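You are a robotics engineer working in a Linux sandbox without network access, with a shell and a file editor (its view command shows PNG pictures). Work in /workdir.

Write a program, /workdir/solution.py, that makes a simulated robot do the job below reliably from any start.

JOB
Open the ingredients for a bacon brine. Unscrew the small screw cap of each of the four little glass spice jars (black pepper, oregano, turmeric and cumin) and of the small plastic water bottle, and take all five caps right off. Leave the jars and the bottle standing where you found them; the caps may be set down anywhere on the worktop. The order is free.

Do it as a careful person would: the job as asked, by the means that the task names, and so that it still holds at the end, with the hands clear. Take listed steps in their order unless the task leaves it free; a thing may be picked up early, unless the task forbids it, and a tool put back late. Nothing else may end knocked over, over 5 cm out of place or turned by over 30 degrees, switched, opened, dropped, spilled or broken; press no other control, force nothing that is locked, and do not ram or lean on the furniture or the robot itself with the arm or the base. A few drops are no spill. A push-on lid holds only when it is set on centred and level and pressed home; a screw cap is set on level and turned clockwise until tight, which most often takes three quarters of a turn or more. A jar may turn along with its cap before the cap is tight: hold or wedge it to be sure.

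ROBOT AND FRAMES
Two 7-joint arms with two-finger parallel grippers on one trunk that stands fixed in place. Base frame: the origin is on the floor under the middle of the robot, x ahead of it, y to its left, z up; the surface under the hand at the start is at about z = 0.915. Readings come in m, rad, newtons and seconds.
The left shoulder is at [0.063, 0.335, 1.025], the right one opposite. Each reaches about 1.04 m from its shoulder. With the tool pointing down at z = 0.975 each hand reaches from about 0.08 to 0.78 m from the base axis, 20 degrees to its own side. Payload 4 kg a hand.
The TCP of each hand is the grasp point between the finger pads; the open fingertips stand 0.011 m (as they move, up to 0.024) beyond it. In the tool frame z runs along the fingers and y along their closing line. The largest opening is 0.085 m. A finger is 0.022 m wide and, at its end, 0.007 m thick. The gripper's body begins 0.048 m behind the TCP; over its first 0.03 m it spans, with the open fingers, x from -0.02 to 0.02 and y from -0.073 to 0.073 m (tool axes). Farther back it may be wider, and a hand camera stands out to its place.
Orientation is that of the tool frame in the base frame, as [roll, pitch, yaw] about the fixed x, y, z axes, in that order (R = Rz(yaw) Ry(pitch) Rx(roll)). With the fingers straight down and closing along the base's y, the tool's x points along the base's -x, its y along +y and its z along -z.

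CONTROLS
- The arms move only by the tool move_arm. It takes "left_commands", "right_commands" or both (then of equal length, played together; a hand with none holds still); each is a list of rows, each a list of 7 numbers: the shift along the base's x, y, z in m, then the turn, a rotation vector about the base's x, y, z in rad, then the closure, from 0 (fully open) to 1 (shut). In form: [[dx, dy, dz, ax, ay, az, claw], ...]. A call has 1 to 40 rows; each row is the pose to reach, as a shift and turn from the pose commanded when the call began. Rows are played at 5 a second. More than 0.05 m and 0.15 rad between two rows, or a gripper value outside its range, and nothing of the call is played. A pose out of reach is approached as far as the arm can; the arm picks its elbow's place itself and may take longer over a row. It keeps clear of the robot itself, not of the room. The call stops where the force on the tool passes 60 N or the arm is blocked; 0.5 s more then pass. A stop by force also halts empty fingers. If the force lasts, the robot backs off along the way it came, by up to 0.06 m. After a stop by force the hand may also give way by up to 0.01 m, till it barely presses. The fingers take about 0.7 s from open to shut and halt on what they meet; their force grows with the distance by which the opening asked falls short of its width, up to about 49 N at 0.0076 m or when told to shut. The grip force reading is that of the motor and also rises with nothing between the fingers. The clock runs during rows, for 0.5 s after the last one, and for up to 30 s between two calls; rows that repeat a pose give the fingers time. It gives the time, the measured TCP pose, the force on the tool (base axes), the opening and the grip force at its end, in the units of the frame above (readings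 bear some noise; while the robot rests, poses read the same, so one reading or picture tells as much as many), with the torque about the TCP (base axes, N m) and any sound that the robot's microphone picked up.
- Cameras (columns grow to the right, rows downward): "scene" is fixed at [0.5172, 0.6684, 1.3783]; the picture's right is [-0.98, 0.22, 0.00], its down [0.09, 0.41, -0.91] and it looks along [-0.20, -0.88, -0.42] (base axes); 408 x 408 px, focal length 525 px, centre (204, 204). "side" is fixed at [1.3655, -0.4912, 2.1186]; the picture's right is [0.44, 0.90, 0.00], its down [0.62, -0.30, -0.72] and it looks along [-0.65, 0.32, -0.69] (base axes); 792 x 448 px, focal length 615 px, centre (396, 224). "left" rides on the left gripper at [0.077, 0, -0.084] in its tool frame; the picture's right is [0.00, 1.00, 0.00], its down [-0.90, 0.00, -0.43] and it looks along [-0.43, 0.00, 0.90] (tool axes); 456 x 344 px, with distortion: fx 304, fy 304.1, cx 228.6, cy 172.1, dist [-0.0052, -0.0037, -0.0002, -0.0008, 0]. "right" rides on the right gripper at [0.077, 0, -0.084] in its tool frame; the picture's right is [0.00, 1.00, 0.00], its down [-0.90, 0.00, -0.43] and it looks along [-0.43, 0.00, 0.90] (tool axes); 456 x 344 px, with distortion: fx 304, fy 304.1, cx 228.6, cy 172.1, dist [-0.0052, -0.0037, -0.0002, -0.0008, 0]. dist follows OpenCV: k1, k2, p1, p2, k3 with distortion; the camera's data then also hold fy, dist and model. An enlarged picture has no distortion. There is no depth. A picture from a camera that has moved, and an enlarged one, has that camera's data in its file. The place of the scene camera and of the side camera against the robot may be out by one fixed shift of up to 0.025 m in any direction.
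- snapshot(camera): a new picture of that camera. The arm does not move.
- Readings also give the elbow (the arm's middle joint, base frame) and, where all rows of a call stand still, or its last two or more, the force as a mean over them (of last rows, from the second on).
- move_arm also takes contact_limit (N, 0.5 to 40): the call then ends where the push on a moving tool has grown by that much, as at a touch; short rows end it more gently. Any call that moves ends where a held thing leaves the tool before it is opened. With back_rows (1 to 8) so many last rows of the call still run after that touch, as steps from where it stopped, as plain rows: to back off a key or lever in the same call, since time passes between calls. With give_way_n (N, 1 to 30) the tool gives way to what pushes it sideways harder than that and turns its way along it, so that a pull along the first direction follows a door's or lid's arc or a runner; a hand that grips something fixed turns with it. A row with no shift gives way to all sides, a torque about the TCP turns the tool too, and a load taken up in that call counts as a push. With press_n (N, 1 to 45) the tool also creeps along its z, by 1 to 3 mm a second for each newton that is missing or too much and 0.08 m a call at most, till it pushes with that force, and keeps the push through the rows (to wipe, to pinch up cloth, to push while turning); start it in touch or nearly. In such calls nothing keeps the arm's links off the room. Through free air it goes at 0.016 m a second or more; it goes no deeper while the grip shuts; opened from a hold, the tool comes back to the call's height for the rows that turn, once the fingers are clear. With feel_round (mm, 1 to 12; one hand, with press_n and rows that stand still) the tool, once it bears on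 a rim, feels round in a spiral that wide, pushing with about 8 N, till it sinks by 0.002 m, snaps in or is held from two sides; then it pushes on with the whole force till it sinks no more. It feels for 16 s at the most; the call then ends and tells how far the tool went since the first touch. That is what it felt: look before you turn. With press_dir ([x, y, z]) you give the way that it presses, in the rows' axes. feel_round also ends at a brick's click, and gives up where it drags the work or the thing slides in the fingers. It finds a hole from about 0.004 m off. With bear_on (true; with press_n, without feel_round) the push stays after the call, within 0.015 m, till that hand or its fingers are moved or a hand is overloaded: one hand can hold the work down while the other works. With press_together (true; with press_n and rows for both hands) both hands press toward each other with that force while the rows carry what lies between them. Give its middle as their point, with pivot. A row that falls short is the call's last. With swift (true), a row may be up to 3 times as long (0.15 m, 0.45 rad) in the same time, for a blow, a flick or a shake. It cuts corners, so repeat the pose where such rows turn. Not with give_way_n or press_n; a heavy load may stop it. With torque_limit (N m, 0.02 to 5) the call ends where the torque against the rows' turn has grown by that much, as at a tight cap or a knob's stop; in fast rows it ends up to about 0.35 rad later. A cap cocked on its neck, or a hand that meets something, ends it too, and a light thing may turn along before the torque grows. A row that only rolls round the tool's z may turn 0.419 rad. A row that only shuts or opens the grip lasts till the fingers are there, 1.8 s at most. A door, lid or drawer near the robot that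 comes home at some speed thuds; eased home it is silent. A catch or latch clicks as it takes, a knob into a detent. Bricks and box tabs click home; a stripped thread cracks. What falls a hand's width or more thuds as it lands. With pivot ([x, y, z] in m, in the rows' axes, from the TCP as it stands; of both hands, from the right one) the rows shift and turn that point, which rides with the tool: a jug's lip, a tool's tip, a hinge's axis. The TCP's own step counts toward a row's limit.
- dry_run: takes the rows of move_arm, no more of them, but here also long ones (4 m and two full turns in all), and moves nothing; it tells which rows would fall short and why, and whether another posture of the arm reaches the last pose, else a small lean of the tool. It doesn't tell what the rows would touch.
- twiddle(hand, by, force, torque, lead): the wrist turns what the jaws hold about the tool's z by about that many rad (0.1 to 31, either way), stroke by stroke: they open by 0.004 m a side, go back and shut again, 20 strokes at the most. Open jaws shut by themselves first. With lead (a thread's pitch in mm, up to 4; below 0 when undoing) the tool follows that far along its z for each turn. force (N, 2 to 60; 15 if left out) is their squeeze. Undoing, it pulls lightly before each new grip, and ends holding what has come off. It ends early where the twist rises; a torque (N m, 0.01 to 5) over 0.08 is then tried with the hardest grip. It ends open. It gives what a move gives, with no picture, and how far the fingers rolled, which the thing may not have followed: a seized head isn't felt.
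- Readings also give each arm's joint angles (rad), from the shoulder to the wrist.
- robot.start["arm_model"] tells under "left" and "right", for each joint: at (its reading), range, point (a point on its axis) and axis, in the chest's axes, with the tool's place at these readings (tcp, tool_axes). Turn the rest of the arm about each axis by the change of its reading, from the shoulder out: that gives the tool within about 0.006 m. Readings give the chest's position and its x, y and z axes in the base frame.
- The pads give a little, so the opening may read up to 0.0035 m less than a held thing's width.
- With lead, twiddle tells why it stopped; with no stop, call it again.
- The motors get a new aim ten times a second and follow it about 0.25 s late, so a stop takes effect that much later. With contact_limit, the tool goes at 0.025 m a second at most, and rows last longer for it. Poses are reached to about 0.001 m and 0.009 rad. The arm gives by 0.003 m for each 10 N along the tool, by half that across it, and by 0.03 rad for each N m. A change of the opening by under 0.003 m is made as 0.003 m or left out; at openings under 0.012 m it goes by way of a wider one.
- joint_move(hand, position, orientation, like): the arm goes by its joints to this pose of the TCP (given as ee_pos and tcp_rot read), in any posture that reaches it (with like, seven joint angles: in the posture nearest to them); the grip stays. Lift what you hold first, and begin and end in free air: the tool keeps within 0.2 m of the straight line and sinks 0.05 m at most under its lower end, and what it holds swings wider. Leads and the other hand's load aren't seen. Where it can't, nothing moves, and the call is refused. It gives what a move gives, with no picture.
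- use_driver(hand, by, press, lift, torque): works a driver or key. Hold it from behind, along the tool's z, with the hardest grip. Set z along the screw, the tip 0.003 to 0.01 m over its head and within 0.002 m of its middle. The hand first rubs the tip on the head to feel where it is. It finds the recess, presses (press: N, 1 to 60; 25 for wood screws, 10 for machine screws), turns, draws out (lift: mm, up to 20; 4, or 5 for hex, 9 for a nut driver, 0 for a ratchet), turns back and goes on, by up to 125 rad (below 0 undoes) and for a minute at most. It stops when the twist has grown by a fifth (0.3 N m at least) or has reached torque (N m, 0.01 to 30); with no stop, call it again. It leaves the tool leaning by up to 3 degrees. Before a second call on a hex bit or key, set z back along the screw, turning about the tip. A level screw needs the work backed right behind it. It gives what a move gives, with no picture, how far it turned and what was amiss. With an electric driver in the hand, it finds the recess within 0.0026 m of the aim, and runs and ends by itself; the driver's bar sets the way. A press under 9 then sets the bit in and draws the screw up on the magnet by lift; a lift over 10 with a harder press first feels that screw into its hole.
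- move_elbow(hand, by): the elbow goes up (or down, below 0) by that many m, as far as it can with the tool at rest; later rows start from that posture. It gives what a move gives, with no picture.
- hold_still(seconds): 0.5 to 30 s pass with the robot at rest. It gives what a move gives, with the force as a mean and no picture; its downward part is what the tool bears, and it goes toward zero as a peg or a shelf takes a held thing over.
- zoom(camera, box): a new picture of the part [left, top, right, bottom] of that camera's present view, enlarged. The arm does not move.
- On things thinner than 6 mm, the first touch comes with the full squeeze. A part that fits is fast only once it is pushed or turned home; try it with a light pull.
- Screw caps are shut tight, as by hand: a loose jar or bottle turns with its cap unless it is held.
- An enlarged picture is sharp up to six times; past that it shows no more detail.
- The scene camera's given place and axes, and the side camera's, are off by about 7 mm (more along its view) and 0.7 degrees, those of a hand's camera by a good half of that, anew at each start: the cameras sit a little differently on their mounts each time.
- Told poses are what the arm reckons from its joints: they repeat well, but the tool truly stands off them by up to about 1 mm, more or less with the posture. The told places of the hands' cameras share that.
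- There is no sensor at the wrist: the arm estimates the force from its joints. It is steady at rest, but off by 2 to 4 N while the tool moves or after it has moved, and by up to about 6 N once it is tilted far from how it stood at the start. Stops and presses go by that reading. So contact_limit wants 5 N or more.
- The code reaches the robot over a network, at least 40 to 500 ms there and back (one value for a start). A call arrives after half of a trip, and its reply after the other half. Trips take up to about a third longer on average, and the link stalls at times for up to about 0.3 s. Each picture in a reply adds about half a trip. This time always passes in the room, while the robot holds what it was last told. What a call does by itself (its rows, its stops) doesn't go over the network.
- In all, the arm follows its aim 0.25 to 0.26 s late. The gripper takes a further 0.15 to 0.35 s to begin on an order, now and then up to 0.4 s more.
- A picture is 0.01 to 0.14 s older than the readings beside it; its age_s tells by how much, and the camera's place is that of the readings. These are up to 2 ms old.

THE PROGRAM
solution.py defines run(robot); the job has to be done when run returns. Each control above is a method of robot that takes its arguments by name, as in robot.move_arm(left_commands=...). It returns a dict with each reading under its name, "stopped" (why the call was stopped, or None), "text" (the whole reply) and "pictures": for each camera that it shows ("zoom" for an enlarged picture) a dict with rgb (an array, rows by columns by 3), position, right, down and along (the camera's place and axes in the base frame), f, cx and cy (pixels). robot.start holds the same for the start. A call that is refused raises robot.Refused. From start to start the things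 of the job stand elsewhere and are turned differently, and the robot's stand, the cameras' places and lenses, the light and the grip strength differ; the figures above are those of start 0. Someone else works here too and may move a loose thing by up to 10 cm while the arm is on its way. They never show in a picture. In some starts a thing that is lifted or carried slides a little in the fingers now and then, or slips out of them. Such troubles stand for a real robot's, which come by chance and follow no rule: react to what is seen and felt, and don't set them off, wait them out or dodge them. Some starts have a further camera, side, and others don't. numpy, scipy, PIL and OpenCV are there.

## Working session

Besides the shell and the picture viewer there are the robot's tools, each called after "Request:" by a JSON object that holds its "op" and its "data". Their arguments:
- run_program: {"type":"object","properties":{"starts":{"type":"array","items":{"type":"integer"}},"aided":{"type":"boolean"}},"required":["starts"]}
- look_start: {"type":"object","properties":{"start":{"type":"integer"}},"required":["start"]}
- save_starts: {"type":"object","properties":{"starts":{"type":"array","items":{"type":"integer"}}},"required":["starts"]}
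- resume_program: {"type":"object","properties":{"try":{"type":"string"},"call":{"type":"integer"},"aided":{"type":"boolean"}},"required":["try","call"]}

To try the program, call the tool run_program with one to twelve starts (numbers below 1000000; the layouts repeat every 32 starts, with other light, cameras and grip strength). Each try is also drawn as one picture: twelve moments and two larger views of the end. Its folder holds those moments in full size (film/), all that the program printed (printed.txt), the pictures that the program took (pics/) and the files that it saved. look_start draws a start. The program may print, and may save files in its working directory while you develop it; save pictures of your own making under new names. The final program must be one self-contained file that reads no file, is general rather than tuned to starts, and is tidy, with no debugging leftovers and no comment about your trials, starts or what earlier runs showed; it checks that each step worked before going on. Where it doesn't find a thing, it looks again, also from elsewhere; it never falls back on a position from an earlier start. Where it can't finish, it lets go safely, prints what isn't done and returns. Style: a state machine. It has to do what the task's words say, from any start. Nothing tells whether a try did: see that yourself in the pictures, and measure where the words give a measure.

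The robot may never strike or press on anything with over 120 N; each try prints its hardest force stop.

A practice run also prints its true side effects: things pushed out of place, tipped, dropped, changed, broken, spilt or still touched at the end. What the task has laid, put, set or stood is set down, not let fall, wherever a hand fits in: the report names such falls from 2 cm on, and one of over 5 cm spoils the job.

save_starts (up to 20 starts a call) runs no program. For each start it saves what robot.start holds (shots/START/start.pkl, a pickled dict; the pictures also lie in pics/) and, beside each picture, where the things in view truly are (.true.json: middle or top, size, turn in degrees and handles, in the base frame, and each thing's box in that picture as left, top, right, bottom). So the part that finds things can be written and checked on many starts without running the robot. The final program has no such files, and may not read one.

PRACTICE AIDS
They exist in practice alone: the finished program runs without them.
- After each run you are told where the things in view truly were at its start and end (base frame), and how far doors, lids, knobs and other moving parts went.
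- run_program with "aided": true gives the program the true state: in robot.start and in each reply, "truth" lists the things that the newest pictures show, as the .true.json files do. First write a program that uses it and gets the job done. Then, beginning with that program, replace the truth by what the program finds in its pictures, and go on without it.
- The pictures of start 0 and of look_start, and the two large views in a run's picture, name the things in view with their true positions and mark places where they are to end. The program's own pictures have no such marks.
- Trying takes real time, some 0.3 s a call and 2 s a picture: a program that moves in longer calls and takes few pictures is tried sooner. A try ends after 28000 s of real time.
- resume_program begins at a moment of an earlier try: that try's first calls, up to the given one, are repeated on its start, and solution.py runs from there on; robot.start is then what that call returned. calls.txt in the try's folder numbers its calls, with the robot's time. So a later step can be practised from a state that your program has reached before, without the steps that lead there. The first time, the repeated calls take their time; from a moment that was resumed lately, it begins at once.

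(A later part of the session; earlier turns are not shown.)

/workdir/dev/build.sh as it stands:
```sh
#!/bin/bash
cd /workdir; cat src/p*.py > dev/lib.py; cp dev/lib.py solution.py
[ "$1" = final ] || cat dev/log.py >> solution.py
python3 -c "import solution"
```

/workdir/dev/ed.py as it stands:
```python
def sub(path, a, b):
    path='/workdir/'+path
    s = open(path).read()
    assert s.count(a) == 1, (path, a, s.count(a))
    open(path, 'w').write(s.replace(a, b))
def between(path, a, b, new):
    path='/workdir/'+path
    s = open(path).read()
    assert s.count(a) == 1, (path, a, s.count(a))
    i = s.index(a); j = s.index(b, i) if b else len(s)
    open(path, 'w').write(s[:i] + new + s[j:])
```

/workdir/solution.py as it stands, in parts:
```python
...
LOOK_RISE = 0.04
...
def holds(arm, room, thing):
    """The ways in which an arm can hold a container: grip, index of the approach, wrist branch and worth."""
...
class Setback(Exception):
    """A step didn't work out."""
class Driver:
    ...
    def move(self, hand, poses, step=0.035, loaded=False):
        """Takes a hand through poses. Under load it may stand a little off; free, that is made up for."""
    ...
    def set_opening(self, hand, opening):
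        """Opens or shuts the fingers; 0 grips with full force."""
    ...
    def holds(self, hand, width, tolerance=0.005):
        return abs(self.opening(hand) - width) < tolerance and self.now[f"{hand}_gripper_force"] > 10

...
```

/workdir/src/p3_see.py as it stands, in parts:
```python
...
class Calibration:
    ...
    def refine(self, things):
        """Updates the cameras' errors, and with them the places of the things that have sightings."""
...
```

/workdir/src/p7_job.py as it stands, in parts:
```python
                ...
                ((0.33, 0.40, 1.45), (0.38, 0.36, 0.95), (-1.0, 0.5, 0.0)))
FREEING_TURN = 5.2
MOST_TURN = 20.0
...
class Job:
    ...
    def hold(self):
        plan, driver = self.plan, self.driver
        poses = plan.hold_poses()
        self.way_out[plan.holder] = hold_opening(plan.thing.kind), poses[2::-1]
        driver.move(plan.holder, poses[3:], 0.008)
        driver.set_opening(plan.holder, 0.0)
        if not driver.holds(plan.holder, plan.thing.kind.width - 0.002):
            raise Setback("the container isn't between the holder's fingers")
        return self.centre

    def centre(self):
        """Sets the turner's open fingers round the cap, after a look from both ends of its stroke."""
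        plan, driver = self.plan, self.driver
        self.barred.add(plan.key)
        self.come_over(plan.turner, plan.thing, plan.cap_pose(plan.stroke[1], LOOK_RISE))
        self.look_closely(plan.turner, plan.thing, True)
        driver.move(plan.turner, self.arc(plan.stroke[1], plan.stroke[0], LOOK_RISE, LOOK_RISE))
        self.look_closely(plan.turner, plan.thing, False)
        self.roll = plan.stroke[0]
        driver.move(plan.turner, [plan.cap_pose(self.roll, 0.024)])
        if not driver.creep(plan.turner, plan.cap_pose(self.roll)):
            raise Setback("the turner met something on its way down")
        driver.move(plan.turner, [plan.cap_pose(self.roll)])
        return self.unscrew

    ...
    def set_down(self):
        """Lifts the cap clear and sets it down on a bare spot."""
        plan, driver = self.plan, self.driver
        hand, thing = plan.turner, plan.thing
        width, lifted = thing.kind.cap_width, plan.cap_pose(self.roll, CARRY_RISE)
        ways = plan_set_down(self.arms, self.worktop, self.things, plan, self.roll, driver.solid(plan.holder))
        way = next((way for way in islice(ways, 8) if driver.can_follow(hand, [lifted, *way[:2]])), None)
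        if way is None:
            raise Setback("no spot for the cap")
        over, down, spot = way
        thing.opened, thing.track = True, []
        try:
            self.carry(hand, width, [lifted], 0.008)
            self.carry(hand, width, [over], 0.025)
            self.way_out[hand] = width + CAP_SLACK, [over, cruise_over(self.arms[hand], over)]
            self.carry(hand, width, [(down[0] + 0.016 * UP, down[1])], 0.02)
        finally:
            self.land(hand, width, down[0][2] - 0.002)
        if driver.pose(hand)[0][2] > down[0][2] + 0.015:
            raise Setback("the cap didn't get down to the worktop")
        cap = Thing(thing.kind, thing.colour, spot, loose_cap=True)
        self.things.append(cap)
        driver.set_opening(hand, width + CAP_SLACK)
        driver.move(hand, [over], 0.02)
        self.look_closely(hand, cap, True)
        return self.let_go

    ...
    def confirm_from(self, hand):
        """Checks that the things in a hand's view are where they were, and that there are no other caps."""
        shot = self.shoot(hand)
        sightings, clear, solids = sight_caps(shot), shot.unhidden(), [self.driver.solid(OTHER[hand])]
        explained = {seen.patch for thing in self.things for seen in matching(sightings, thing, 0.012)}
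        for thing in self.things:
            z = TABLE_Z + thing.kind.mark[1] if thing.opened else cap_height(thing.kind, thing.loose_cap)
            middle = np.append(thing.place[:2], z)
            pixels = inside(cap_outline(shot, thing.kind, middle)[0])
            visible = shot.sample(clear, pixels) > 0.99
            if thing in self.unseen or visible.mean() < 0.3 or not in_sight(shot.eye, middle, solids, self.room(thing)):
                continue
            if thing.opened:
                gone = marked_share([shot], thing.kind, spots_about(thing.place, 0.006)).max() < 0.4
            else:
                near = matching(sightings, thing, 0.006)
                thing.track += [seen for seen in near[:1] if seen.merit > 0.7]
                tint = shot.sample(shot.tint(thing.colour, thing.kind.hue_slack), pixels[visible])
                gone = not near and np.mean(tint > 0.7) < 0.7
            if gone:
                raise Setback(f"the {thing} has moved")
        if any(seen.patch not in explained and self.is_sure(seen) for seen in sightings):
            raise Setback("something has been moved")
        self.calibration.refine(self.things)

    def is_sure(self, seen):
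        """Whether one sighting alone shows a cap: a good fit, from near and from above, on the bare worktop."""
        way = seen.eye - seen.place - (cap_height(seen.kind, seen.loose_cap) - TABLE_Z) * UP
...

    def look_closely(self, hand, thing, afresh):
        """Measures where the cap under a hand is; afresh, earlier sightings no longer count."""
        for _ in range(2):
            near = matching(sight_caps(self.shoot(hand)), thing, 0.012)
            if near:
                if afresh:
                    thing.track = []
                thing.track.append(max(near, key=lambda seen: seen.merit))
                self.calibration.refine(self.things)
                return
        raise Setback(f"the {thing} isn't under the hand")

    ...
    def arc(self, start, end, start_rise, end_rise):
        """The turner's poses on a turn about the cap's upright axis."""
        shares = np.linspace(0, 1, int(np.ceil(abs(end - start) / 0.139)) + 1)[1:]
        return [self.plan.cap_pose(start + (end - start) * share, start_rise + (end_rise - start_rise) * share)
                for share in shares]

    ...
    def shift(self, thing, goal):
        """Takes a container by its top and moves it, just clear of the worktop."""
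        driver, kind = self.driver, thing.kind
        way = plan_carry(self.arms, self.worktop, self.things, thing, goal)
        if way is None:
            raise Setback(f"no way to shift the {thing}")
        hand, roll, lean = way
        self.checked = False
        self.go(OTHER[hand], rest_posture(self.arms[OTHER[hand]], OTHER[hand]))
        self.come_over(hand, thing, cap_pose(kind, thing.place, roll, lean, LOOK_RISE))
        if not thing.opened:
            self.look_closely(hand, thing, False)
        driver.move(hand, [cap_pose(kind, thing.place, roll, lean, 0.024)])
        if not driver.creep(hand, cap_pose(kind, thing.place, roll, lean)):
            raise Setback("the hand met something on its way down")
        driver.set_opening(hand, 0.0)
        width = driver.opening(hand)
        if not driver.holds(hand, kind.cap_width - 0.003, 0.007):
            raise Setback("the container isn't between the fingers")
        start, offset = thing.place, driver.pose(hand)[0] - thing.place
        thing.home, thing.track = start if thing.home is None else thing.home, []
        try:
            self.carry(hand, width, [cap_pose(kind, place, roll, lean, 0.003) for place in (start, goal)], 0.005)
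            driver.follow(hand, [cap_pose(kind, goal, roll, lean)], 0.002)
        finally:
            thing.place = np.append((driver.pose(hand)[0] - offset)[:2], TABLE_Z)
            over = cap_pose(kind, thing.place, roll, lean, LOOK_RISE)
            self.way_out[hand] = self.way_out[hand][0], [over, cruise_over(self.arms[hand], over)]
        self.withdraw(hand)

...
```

View /workdir/dev/m.png

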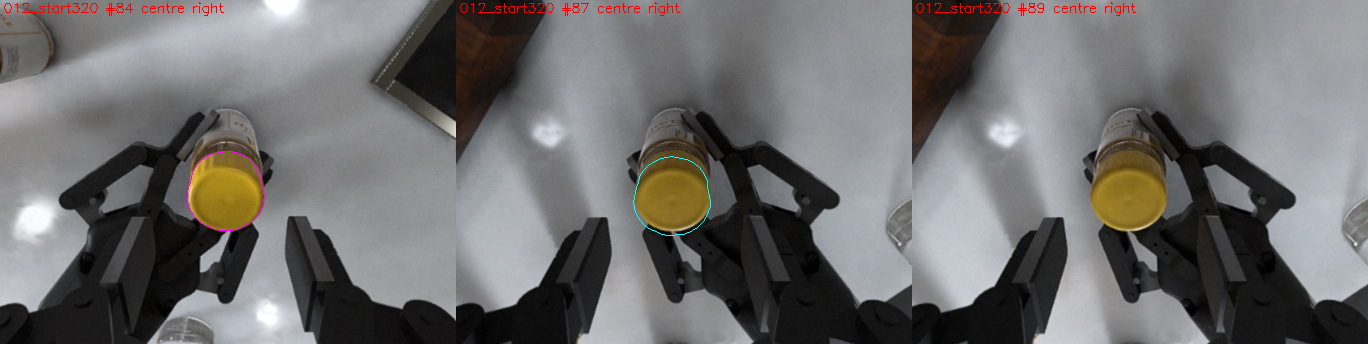

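```bash
cd /workdir && cat > /tmp/e.py <<'E'
import sys; sys.path.insert(0,'dev')
from ed import *
p='src/p7_job.py'
sub(p,'''        self.look_closely(plan.turner, plan.thing, True)
        driver.move(plan.turner, self.arc(plan.stroke[1], plan.stroke[0], LOOK_RISE, LOOK_RISE))
        self.look_closely(plan.turner, plan.thing, False)
''','''        seen = self.sees_below(plan.turner, plan.thing)
        driver.move(plan.turner, self.arc(plan.stroke[1], plan.stroke[0], LOOK_RISE, LOOK_RISE))
        if not (self.sees_below(plan.turner, plan.thing) or seen):
            raise Setback("the cap isn't under the turner")
''')
sub(p,'''        driver.set_opening(plan.holder, 0.0)
        if not driver.holds(plan.holder, plan''','''        driver.set_opening(plan.holder, 0.0)
        plan.thing.track = []
        if not driver.holds(plan.holder, plan''')
sub(p,'''        self.look_closely(hand, cap, True)
''','''        if not self.sees_below(hand, cap):
            raise Setback("the cap isn't seen where it was set down")
''')
sub(p,'''        if not thing.opened:
            self.look_closely(hand, thing, False)
''','''        if not (thing.opened or self.sees_below(hand, thing)):
            raise Setback(f"the {thing} isn't under the hand")
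''')
sub(p,'''    def look_closely(self, hand, thing, afresh):
        """Measures where the cap under a hand is; afresh, earlier sightings no longer count."""
''','''    def sees_below(self, hand, thing):
        """Whether the cap is seen under a hand; if so, the sighting betters its place."""
''')
sub(p,'''                if afresh:
                    thing.track = []
''','')
sub(p,'''                self.calibration.refine(self.things)
                return
        raise Setback(f"the {thing} isn't under the hand")
''','''                self.calibration.refine(self.things)
                return True
        return False
''')
E
python3 /tmp/e.py && dev/build.sh && sed -i 's/^FREEING_TURN = 5.2/FREEING_TURN = 2.0/' solution.py && cat src/p3_see.py
```

```text
# ---------------------------------------------------------------- seeing

# Per cap colour: the range of hues in degrees, and the least chroma against the worktop's white.
CAP_COLOURS = {"orange": (8.0, 30.0, 0.22), "yellow": (39.5, 64.0, 0.26), "green": (104.0, 155.0, 0.07)}
WORK_AREA = np.array([[0.15, -0.62], [0.88, 0.62]])


class Shot:
    """A hand camera's picture, freed of distortion and balanced on the worktop's white."""

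    def __init__(self, hand, picture, opening):
        self.hand, self.opening = hand, opening
        self.told_eye = np.array(picture["position"], float)
        self.told_axes = np.column_stack([picture["right"], picture["down"], picture["along"]])
        self.eye, self.axes = self.told_eye, self.told_axes
        self.lens = np.array([[picture["f"], 0, picture["cx"] - 0.5],
                              [0, picture.get("fy", picture["f"]), picture["cy"] - 0.5], [0, 0, 1.0]])
        rgb = cv2.undistort(np.ascontiguousarray(picture["rgb"]), self.lens,
                            np.array(picture.get("dist", np.zeros(5)), float))
        rgb = cv2.GaussianBlur(rgb.astype(np.float32), (0, 0), 0.7)
        least, most = rgb.min(2), rgb.max(2)
        pale = (least >= 0.75 * np.percentile(least, 90)) & (most < 252)
        rgb /= np.maximum(np.median(rgb[pale], axis=0), 1.0) if pale.any() else 255.0
        self.hue, self.saturation, self.value = cv2.split(cv2.cvtColor(rgb, cv2.COLOR_RGB2HSV))

    def correct(self, error):
        """Allows for the camera's shift and turn on its mount, given in its own axes."""
        self.eye, self.axes = self.told_eye + self.told_axes @ error[:3], self.told_axes @ turn(error[3:])

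    def project(self, points):
        seen = (points - self.eye) @ self.axes @ self.lens.T
        return seen[..., :2] / np.maximum(seen[..., 2:], 1e-4)

    def ray(self, pixel):
        return np.linalg.solve(self.lens, [*pixel, 1.0])

    def point_at(self, pixel, z):
        way = self.axes @ self.ray(pixel)
        return self.eye + way * (z - self.eye[2]) / min(way[2], -1e-3)

    def sample(self, image, pixels):
        """The image at the pixels; 0 outside it."""
        return ndimage.map_coordinates(image, [pixels[..., 1], pixels[..., 0]], order=1, output=float)

    def unhidden(self):
        """1 where the picture shows the room rather than the hand's own fingers."""
        clear = np.zeros(self.hue.shape, np.uint8)
        clear[3:-3, 3:-3] = 1
        seen = (hand_shape(round(self.opening, 3))[:, :3] - CAMERA_PLACE) @ CAMERA_AXES
        seen = seen[seen[:, 2] > 0.03]
        for (column, row, _), depth in zip(seen @ self.lens.T / seen[:, 2:], seen[:, 2]):
            cv2.circle(clear, (int(column), int(row)), int(0.011 * self.lens[0, 0] / depth), 0, -1)
        return clear

    def tint(self, colour, hue_slack=0.0):
        """How strongly each pixel has a cap colour; above 1 it counts as that colour."""
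        low, high, least = CAP_COLOURS[colour]
        in_range = np.clip((np.minimum(self.hue - low, high - self.hue) + hue_slack) / 3.0 + 0.5, 0, 1)
        return in_range * (self.saturation > 0.1) * self.saturation * self.value / least

    def marks(self, kind):
        """From 0 to 1, how much each pixel is like an open container's mark: the spice, or the bottle's neck band."""
        if kind is BOTTLE:
            return np.clip(2 * self.tint("yellow", kind.hue_slack), 0, 1)
        return np.clip(np.maximum((self.saturation - 0.12) / 0.15, (0.6 - self.value) / 0.2), 0, 1)


@dataclass(eq=False)
class Sighting:
    """One reading of a coloured patch as a cap of some kind, on its container or lying loose."""
    hand: str
    eye: np.ndarray
    axes: np.ndarray
    ray: np.ndarray
    kind: Kind
    colour: str
    loose_cap: bool
    merit: float
    patch: object
    place: np.ndarray


def cap_height(kind, loose_cap):
    """The z of a cap's middle."""
    return TABLE_Z + (kind.cap_top + kind.cap_foot) / 2 - loose_cap * kind.cap_foot


def cap_outline(shot, kind, middle):
    """Evenly spaced pixels round a cap's silhouette, and the outward normals there."""
    ring = np.array([heading(angle) for angle in np.arange(32) * np.pi / 16])
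    radius, half = kind.cap_width / 2, (kind.cap_top - kind.cap_foot) / 2
    points = np.vstack([ring * (radius - inset) + middle + z * UP
                        for inset, z in ((0.0, -half), (0.0, half - 0.002), (0.002, half))])
    hull = cv2.convexHull(shot.project(points).astype(np.float32))[:, 0]
    hull = np.vstack([hull, hull[:1]])
    length = np.append(0, np.cumsum(np.linalg.norm(np.diff(hull, axis=0), axis=1)))
    marks = np.linspace(0, length[-1], 48, endpoint=False)
    outline = np.column_stack([np.interp(marks, length, hull[:, 0]), np.interp(marks, length, hull[:, 1])])
    normals = (np.roll(outline, -1, axis=0) - np.roll(outline, 1, axis=0)) @ [[0, -1], [1, 0]]
    normals *= np.sign((normals * (outline - outline.mean(0))).sum())
    return outline, normals / np.maximum(np.linalg.norm(normals, axis=1, keepdims=True), 1e-9)


def inside(outline):
    middle = outline.mean(0)
    return np.vstack([middle + (outline - middle) * share for share in (0.25, 0.5, 0.75)])


def fit_cap(shot, tint, kind, z, pixel):
    """Fits a cap's silhouette at height z to the edges round a pixel: its pixel and merit, or None."""
    for scope in (0.45, 0.3, 0.2, 0.2):
        outline, normals = cap_outline(shot, kind, shot.point_at(pixel, z))
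        size = np.linalg.norm(outline - outline.mean(0), axis=1).mean()
        steps = np.arange(-scope * size - 4, scope * size + 4.1, 0.5)
        profile = shot.sample(tint, outline[:, None] + steps[:, None] * normals[:, None])
        fall = profile[:, 3:-7] - profile[:, 7:-3]
        fall *= (profile[:, :-10] > 0.8) & (profile[:, 10:] < 0.55 * profile[:, :-10])
        offsets, weights = steps[5:-5][fall.argmax(1)], (fall.max(1) > 0.3).astype(float)
        found, design = weights > 0, np.column_stack([normals, np.ones(len(normals))])
        if found.mean() < 0.45:
            return None
        tolerance = 0.9 + 0.03 * size
        for _ in range(6):
            shift = np.linalg.solve((design.T * weights) @ design + 0.01 * np.eye(3), (design.T * weights) @ offsets)
            misses = offsets - design @ shift
            weights = found / (1 + (misses / tolerance) ** 2) ** 2
        pixel = pixel + shift[:2]
    support = np.mean(found & (np.abs(misses) < tolerance))
    filled = np.mean(shot.sample(tint, inside(outline)) > 0.7)
    oversize = abs(shift[2]) / (0.5 + 0.04 * size)
    if support < 0.55 or filled < 0.8 or oversize > 2.0:
        return None
    return pixel, support * filled - 0.1 * oversize ** 2


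def sight_caps(shot):
    """Every way in which the coloured patches of a picture can be read as caps."""
    sightings = []
    for colour in CAP_COLOURS:
        tints = {kind: shot.tint(colour, kind.hue_slack) for kind in KINDS if colour in kind.colours}
        mask = cv2.morphologyEx((shot.tint(colour) > 1).astype(np.uint8), cv2.MORPH_CLOSE, np.ones((3, 3), np.uint8))
        depth = cv2.distanceTransform(ndimage.binary_fill_holes(mask).astype(np.uint8), cv2.DIST_L2, 5)
        for _ in range(12):
            row, column = np.unravel_index(depth.argmax(), depth.shape)
            radius, pixel, patch = float(depth[row, column]), np.array([column, row], float), object()
            if radius < 4:
                break
            cv2.circle(depth, (int(column), int(row)), int(1.3 * radius) + 1, 0, -1)
            for (kind, tint), loose_cap in product(tints.items(), (False, True)):
                z = cap_height(kind, loose_cap)
                middle = shot.point_at(pixel, z)
                expected = shot.lens[0, 0] * kind.cap_width / 2 / max((middle - shot.eye) @ shot.axes[:, 2], 0.03)
                in_area = np.all((WORK_AREA[0] < middle[:2]) & (middle[:2] < WORK_AREA[1]))
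                fit = in_area and 0.55 < radius / expected < 1.4 and fit_cap(shot, tint, kind, z, pixel)
                if fit:
                    place = shot.point_at(fit[0], z) + (TABLE_Z - z) * UP
                    sightings.append(Sighting(shot.hand, shot.told_eye, shot.told_axes, shot.ray(fit[0]),
                                              kind, colour, loose_cap, fit[1], patch, place))
    return sightings


def matching(sightings, thing, tolerance):
    """The sightings that may be of a thing (or of the thing that another sighting shows)."""
    return [seen for seen in sightings
            if (seen.kind, seen.colour, seen.loose_cap) == (thing.kind, thing.colour, thing.loose_cap)
            and np.linalg.norm(seen.place - thing.place) < tolerance]


def gather(sightings, tolerance):
    """Groups sightings into things: only the right reading of a cap falls on one place from all sides."""
    things = []
    while sightings:
        groups = [list({id(seen.eye): seen for seen in matching(sightings, seed, tolerance)}.values())
                  for seed in sightings]
        group = max(groups, key=lambda members: sum(seen.merit for seen in members))
        if len(group) < 2 or sum(seen.merit for seen in group) < 1.2:
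            break
        first, used = group[0], {seen.patch for seen in group}
        thing = Thing(first.kind, first.colour, np.median([seen.place for seen in group], axis=0), first.loose_cap,
                      track=group)
        if all(np.linalg.norm(thing.place - other.place) > 0.025 for other in things):
            things.append(thing)
        sightings = [seen for seen in sightings if seen.patch not in used]
    return things


def spots_about(place, reach):
    steps = np.arange(-reach, reach + 0.001, 0.003)
    return place + np.array(list(product(steps, steps, [0.0])))


def marked_share(shots, kind, spots, scale=1.0):
    """For each spot, how much of the ring where an open container has its mark shows it; nan if out of view."""
    radius, height = kind.mark
    points = spots[:, None] + [scale * radius * heading(angle) + height * UP for angle in np.arange(12) * np.pi / 6]
    marked = views = 0.0
    for shot in shots:
        pixels, clear = shot.project(points), shot.unhidden()
        marked += shot.sample(clear * shot.marks(kind), pixels).mean(1)
        views += shot.sample(clear, pixels).mean(1)
    return marked / np.where(views > 0.99, views, np.nan)


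def find_open_container(shots, worktop, things, thing):
    """Where an open container is seen standing: at its known place, or else near it. None if it isn't seen."""
    spots = spots_about(thing.place, 0.111)
    contrast = marked_share(shots, thing.kind, spots) - np.nan_to_num(marked_share(shots, thing.kind, spots, 2.5))
    at_place = contrast[np.linalg.norm(spots - thing.place, axis=1) < 0.008]
    if np.any(at_place > 0.4):
        return thing.place
    free = worktop.to_rim(spots) > 0.015
    for other in things:
        free &= other is thing or np.linalg.norm(spots - other.place, axis=1) > thing.kind.width
    contrast = np.nan_to_num(contrast) * free
    return spots[contrast.argmax()] if contrast.max() > 0.55 and np.isfinite(at_place).all() else None


class Calibration:
    """Finds how the hand cameras sit on their mounts from caps that were seen from several sides."""
    SPREAD = np.array([0.004] * 3 + [0.007] * 3)

    def __init__(self):
        self.errors = {hand: np.zeros(6) for hand in HANDS}
        self.tracks = []

    def refine(self, things):
        """Updates the cameras' errors, and with them the places of the things that have sightings."""
        things = [thing for thing in things if thing.track]
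        self.tracks += [thing.track for thing in things if not any(thing.track is known for known in self.tracks)]
        sightings = [seen for track in self.tracks for seen in track]
        if not sightings:
            return
        owner = np.repeat(np.arange(len(self.tracks)), [len(track) for track in self.tracks])
        hand, eye, axes, ray, z = (np.array(column) for column in zip(*[
            (HANDS.index(seen.hand), seen.eye, seen.axes, seen.ray, cap_height(seen.kind, seen.loose_cap))
            for seen in sightings]))

        def locate(scaled):
            error = (scaled.reshape(2, 6) * self.SPREAD)[hand]
            start = eye + (axes @ error[:, :3, None])[..., 0]
            way = (axes @ turn(error[:, 3:]) @ ray[..., None])[..., 0]
            travel = way * ((z - start[:, 2]) / way[:, 2])[:, None]
            places, weight = (start + travel)[:, :2], 1 / (0.0022 * np.linalg.norm(travel, axis=1))
            means = np.column_stack([np.bincount(owner, weight ** 2 * axis) for axis in places.T])
            means /= np.bincount(owner, weight ** 2)[:, None]
            return means, np.append((places - means[owner]) * weight[:, None], scaled)

        guess = np.concatenate([self.errors[name] / self.SPREAD for name in HANDS])
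        best = least_squares(lambda scaled: locate(scaled)[1], guess, loss="soft_l1", f_scale=1.5).x
        self.errors = dict(zip(HANDS, best.reshape(2, 6) * self.SPREAD))
        for track, mean in zip(self.tracks, locate(best)[0]):
            for thing in things:
                if thing.track is track:
                    thing.place = np.append(mean, TABLE_Z)


class Worktop:
    """A map of the bare, white worktop. What else lies beyond its front edge is low clutter."""
    CLUTTER_HEIGHT = 0.09
    CELL = 0.005
    CORNER = np.array([0.0, -0.8])
    SHAPE = (220, 320)

    def __init__(self, shots):
        cells = np.moveaxis(np.indices(self.SHAPE), 0, -1) * self.CELL + self.CORNER
        points = np.dstack([cells, np.full(self.SHAPE, TABLE_Z)])
        views, white = np.zeros(self.SHAPE), np.zeros(self.SHAPE)
        for shot in shots:
            pixels, clear = shot.project(points), shot.unhidden()
            views += shot.sample(clear, pixels)
            white += shot.sample(clear * ((shot.value > 0.42) & (shot.saturation < 0.2)), pixels)
        covered = np.pad(white <= 0.4 * views, 8, constant_values=True)
        labels, _ = ndimage.label(~ndimage.binary_opening(covered, np.ones((16, 16)), border_value=1)[8:-8, 8:-8])
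        bare = labels == np.bincount(labels[labels > 0], minlength=2).argmax() if labels.any() else labels > 0
        front = max(np.median(bare.argmax(0)[bare.any(0)]) if bare.any() else 0, WORK_AREA[0, 0] / self.CELL)
        clutter = ~bare & (np.arange(self.SHAPE[0]) > front + 6)[:, None]
        bare[:int(front)] = False
        self.rim_distance = ndimage.distance_transform_edt(bare) * self.CELL
        self.clutter_distance = (ndimage.distance_transform_edt(~clutter) - 0.5) * self.CELL

    def look_up(self, table, points):
        index = np.clip(np.round((points[:, :2] - self.CORNER) / self.CELL).astype(int), 0, np.array(self.SHAPE) - 1)
        return table[index[:, 0], index[:, 1]]

    def to_rim(self, points):
        return self.look_up(self.rim_distance, points)

    def to_clutter(self, points):
        return self.look_up(self.clutter_distance, points)
```

Request:
{"op": "run_program", "data": {"starts": [323,211]}}

```text
start 323: the program ran to its end; ended at 893 s after 468 calls; force stops 0; side effects: spice tipped; spice was pushed out of place; picture: runs/013_start323/film.png
truly, at the start (base frame, m): spice jar middle [0.37, -0.058, 0.965], turned -88.0 degrees; spice jar middle [0.38, 0.169, 0.965], turned 88.0 degrees; spice jar middle [0.469, 0.082, 0.965], turned -127.0 degrees; spice jar middle [0.561, -0.125, 0.965], turned 83.0 degrees; water bottle middle [0.496, -0.311, 1.021], turned -88.0 degrees; lid middle [0.38, 0.169, 1.009], turned 88.0 degrees; lid middle [0.496, -0.311, 1.125], turned -88.0 degrees; lid middle [0.469, 0.082, 1.009], turned -127.0 degrees; lid middle [0.37, -0.058, 1.009], turned -88.0 degrees; lid middle [0.561, -0.125, 1.009], turned 83.0 degrees
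truly, at the end (base frame, m): spice jar middle [0.37, -0.058, 0.965], turned -88.0 degrees; spice jar middle [0.38, 0.169, 0.965], turned 88.0 degrees; spice jar middle [0.469, 0.082, 0.965], turned -127.0 degrees; spice jar middle [0.618, -0.125, 0.937], turned 92.0 degrees; water bottle middle [0.496, -0.311, 1.021], turned -89.0 degrees; lid middle [0.514, -0.41, 0.921], turned -149.0 degrees
approach: the yellow-capped spice jar at [0.56, -0.12] has moved
Not done: the yellow-capped spice jar at [0.56, -0.12] isn't seen any more

start 211: the program ran to its end; ended at 1446 s after 716 calls; force stops 0; side effects: spice tipped; spice tipped; spice was pushed out of place; spice was pushed out of place; picture: runs/013_start211/film.png
truly, at the start (base frame, m): spice jar middle [0.682, 0.049, 0.965], turned -139.0 degrees; spice jar middle [0.539, 0.357, 0.965], turned -67.0 degrees; spice jar middle [0.677, 0.206, 0.965], turned 148.0 degrees; spice jar middle [0.657, -0.04, 0.965], turned 119.0 degrees; water bottle middle [0.611, -0.259, 1.021], turned 135.0 degrees; lid middle [0.611, -0.259, 1.125], turned 135.0 degrees; lid middle [0.539, 0.357, 1.009], turned -67.0 degrees; lid middle [0.657, -0.04, 1.009], turned 119.0 degrees; lid middle [0.677, 0.206, 1.009], turned 148.0 degrees; lid middle [0.682, 0.049, 1.009], turned -139.0 degrees
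truly, at the end (base frame, m): spice jar middle [0.682, 0.049, 0.965], turned -138.0 degrees; spice jar middle [0.592, 0.34, 0.937], turned -79.0 degrees; spice jar middle [0.716, 0.278, 0.936], turned 115.0 degrees; spice jar middle [0.656, -0.038, 0.965], turned 125.0 degrees; water bottle middle [0.611, -0.259, 1.021], turned 135.0 degrees; lid middle [0.611, -0.259, 1.125], turned 135.0 degrees
set_down: the left hand didn't get where it was sent (stopped in row 3 (left hand): the arm was blocked; the commanded pose is now the measured one)
set_down: the left hand didn't get where it was sent (out of reach)
approach: the green-capped spice jar at [0.72, 0.29] has moved
approach: the green-capped spice jar at [0.72, 0.29] has moved
approach: the green-capped spice jar at [0.72, 0.29] has moved
approach: the green-capped spice jar at [0.72, 0.29] has moved
approach: the green-capped spice jar at [0.72, 0.29] has moved
approach: the green-capped spice jar at [0.72, 0.29] has moved
Not done: the yellow-capped water bottle at [0.61, -0.26] is still shut; a spice jar's cap isn't found; a spice jar's cap isn't found
```

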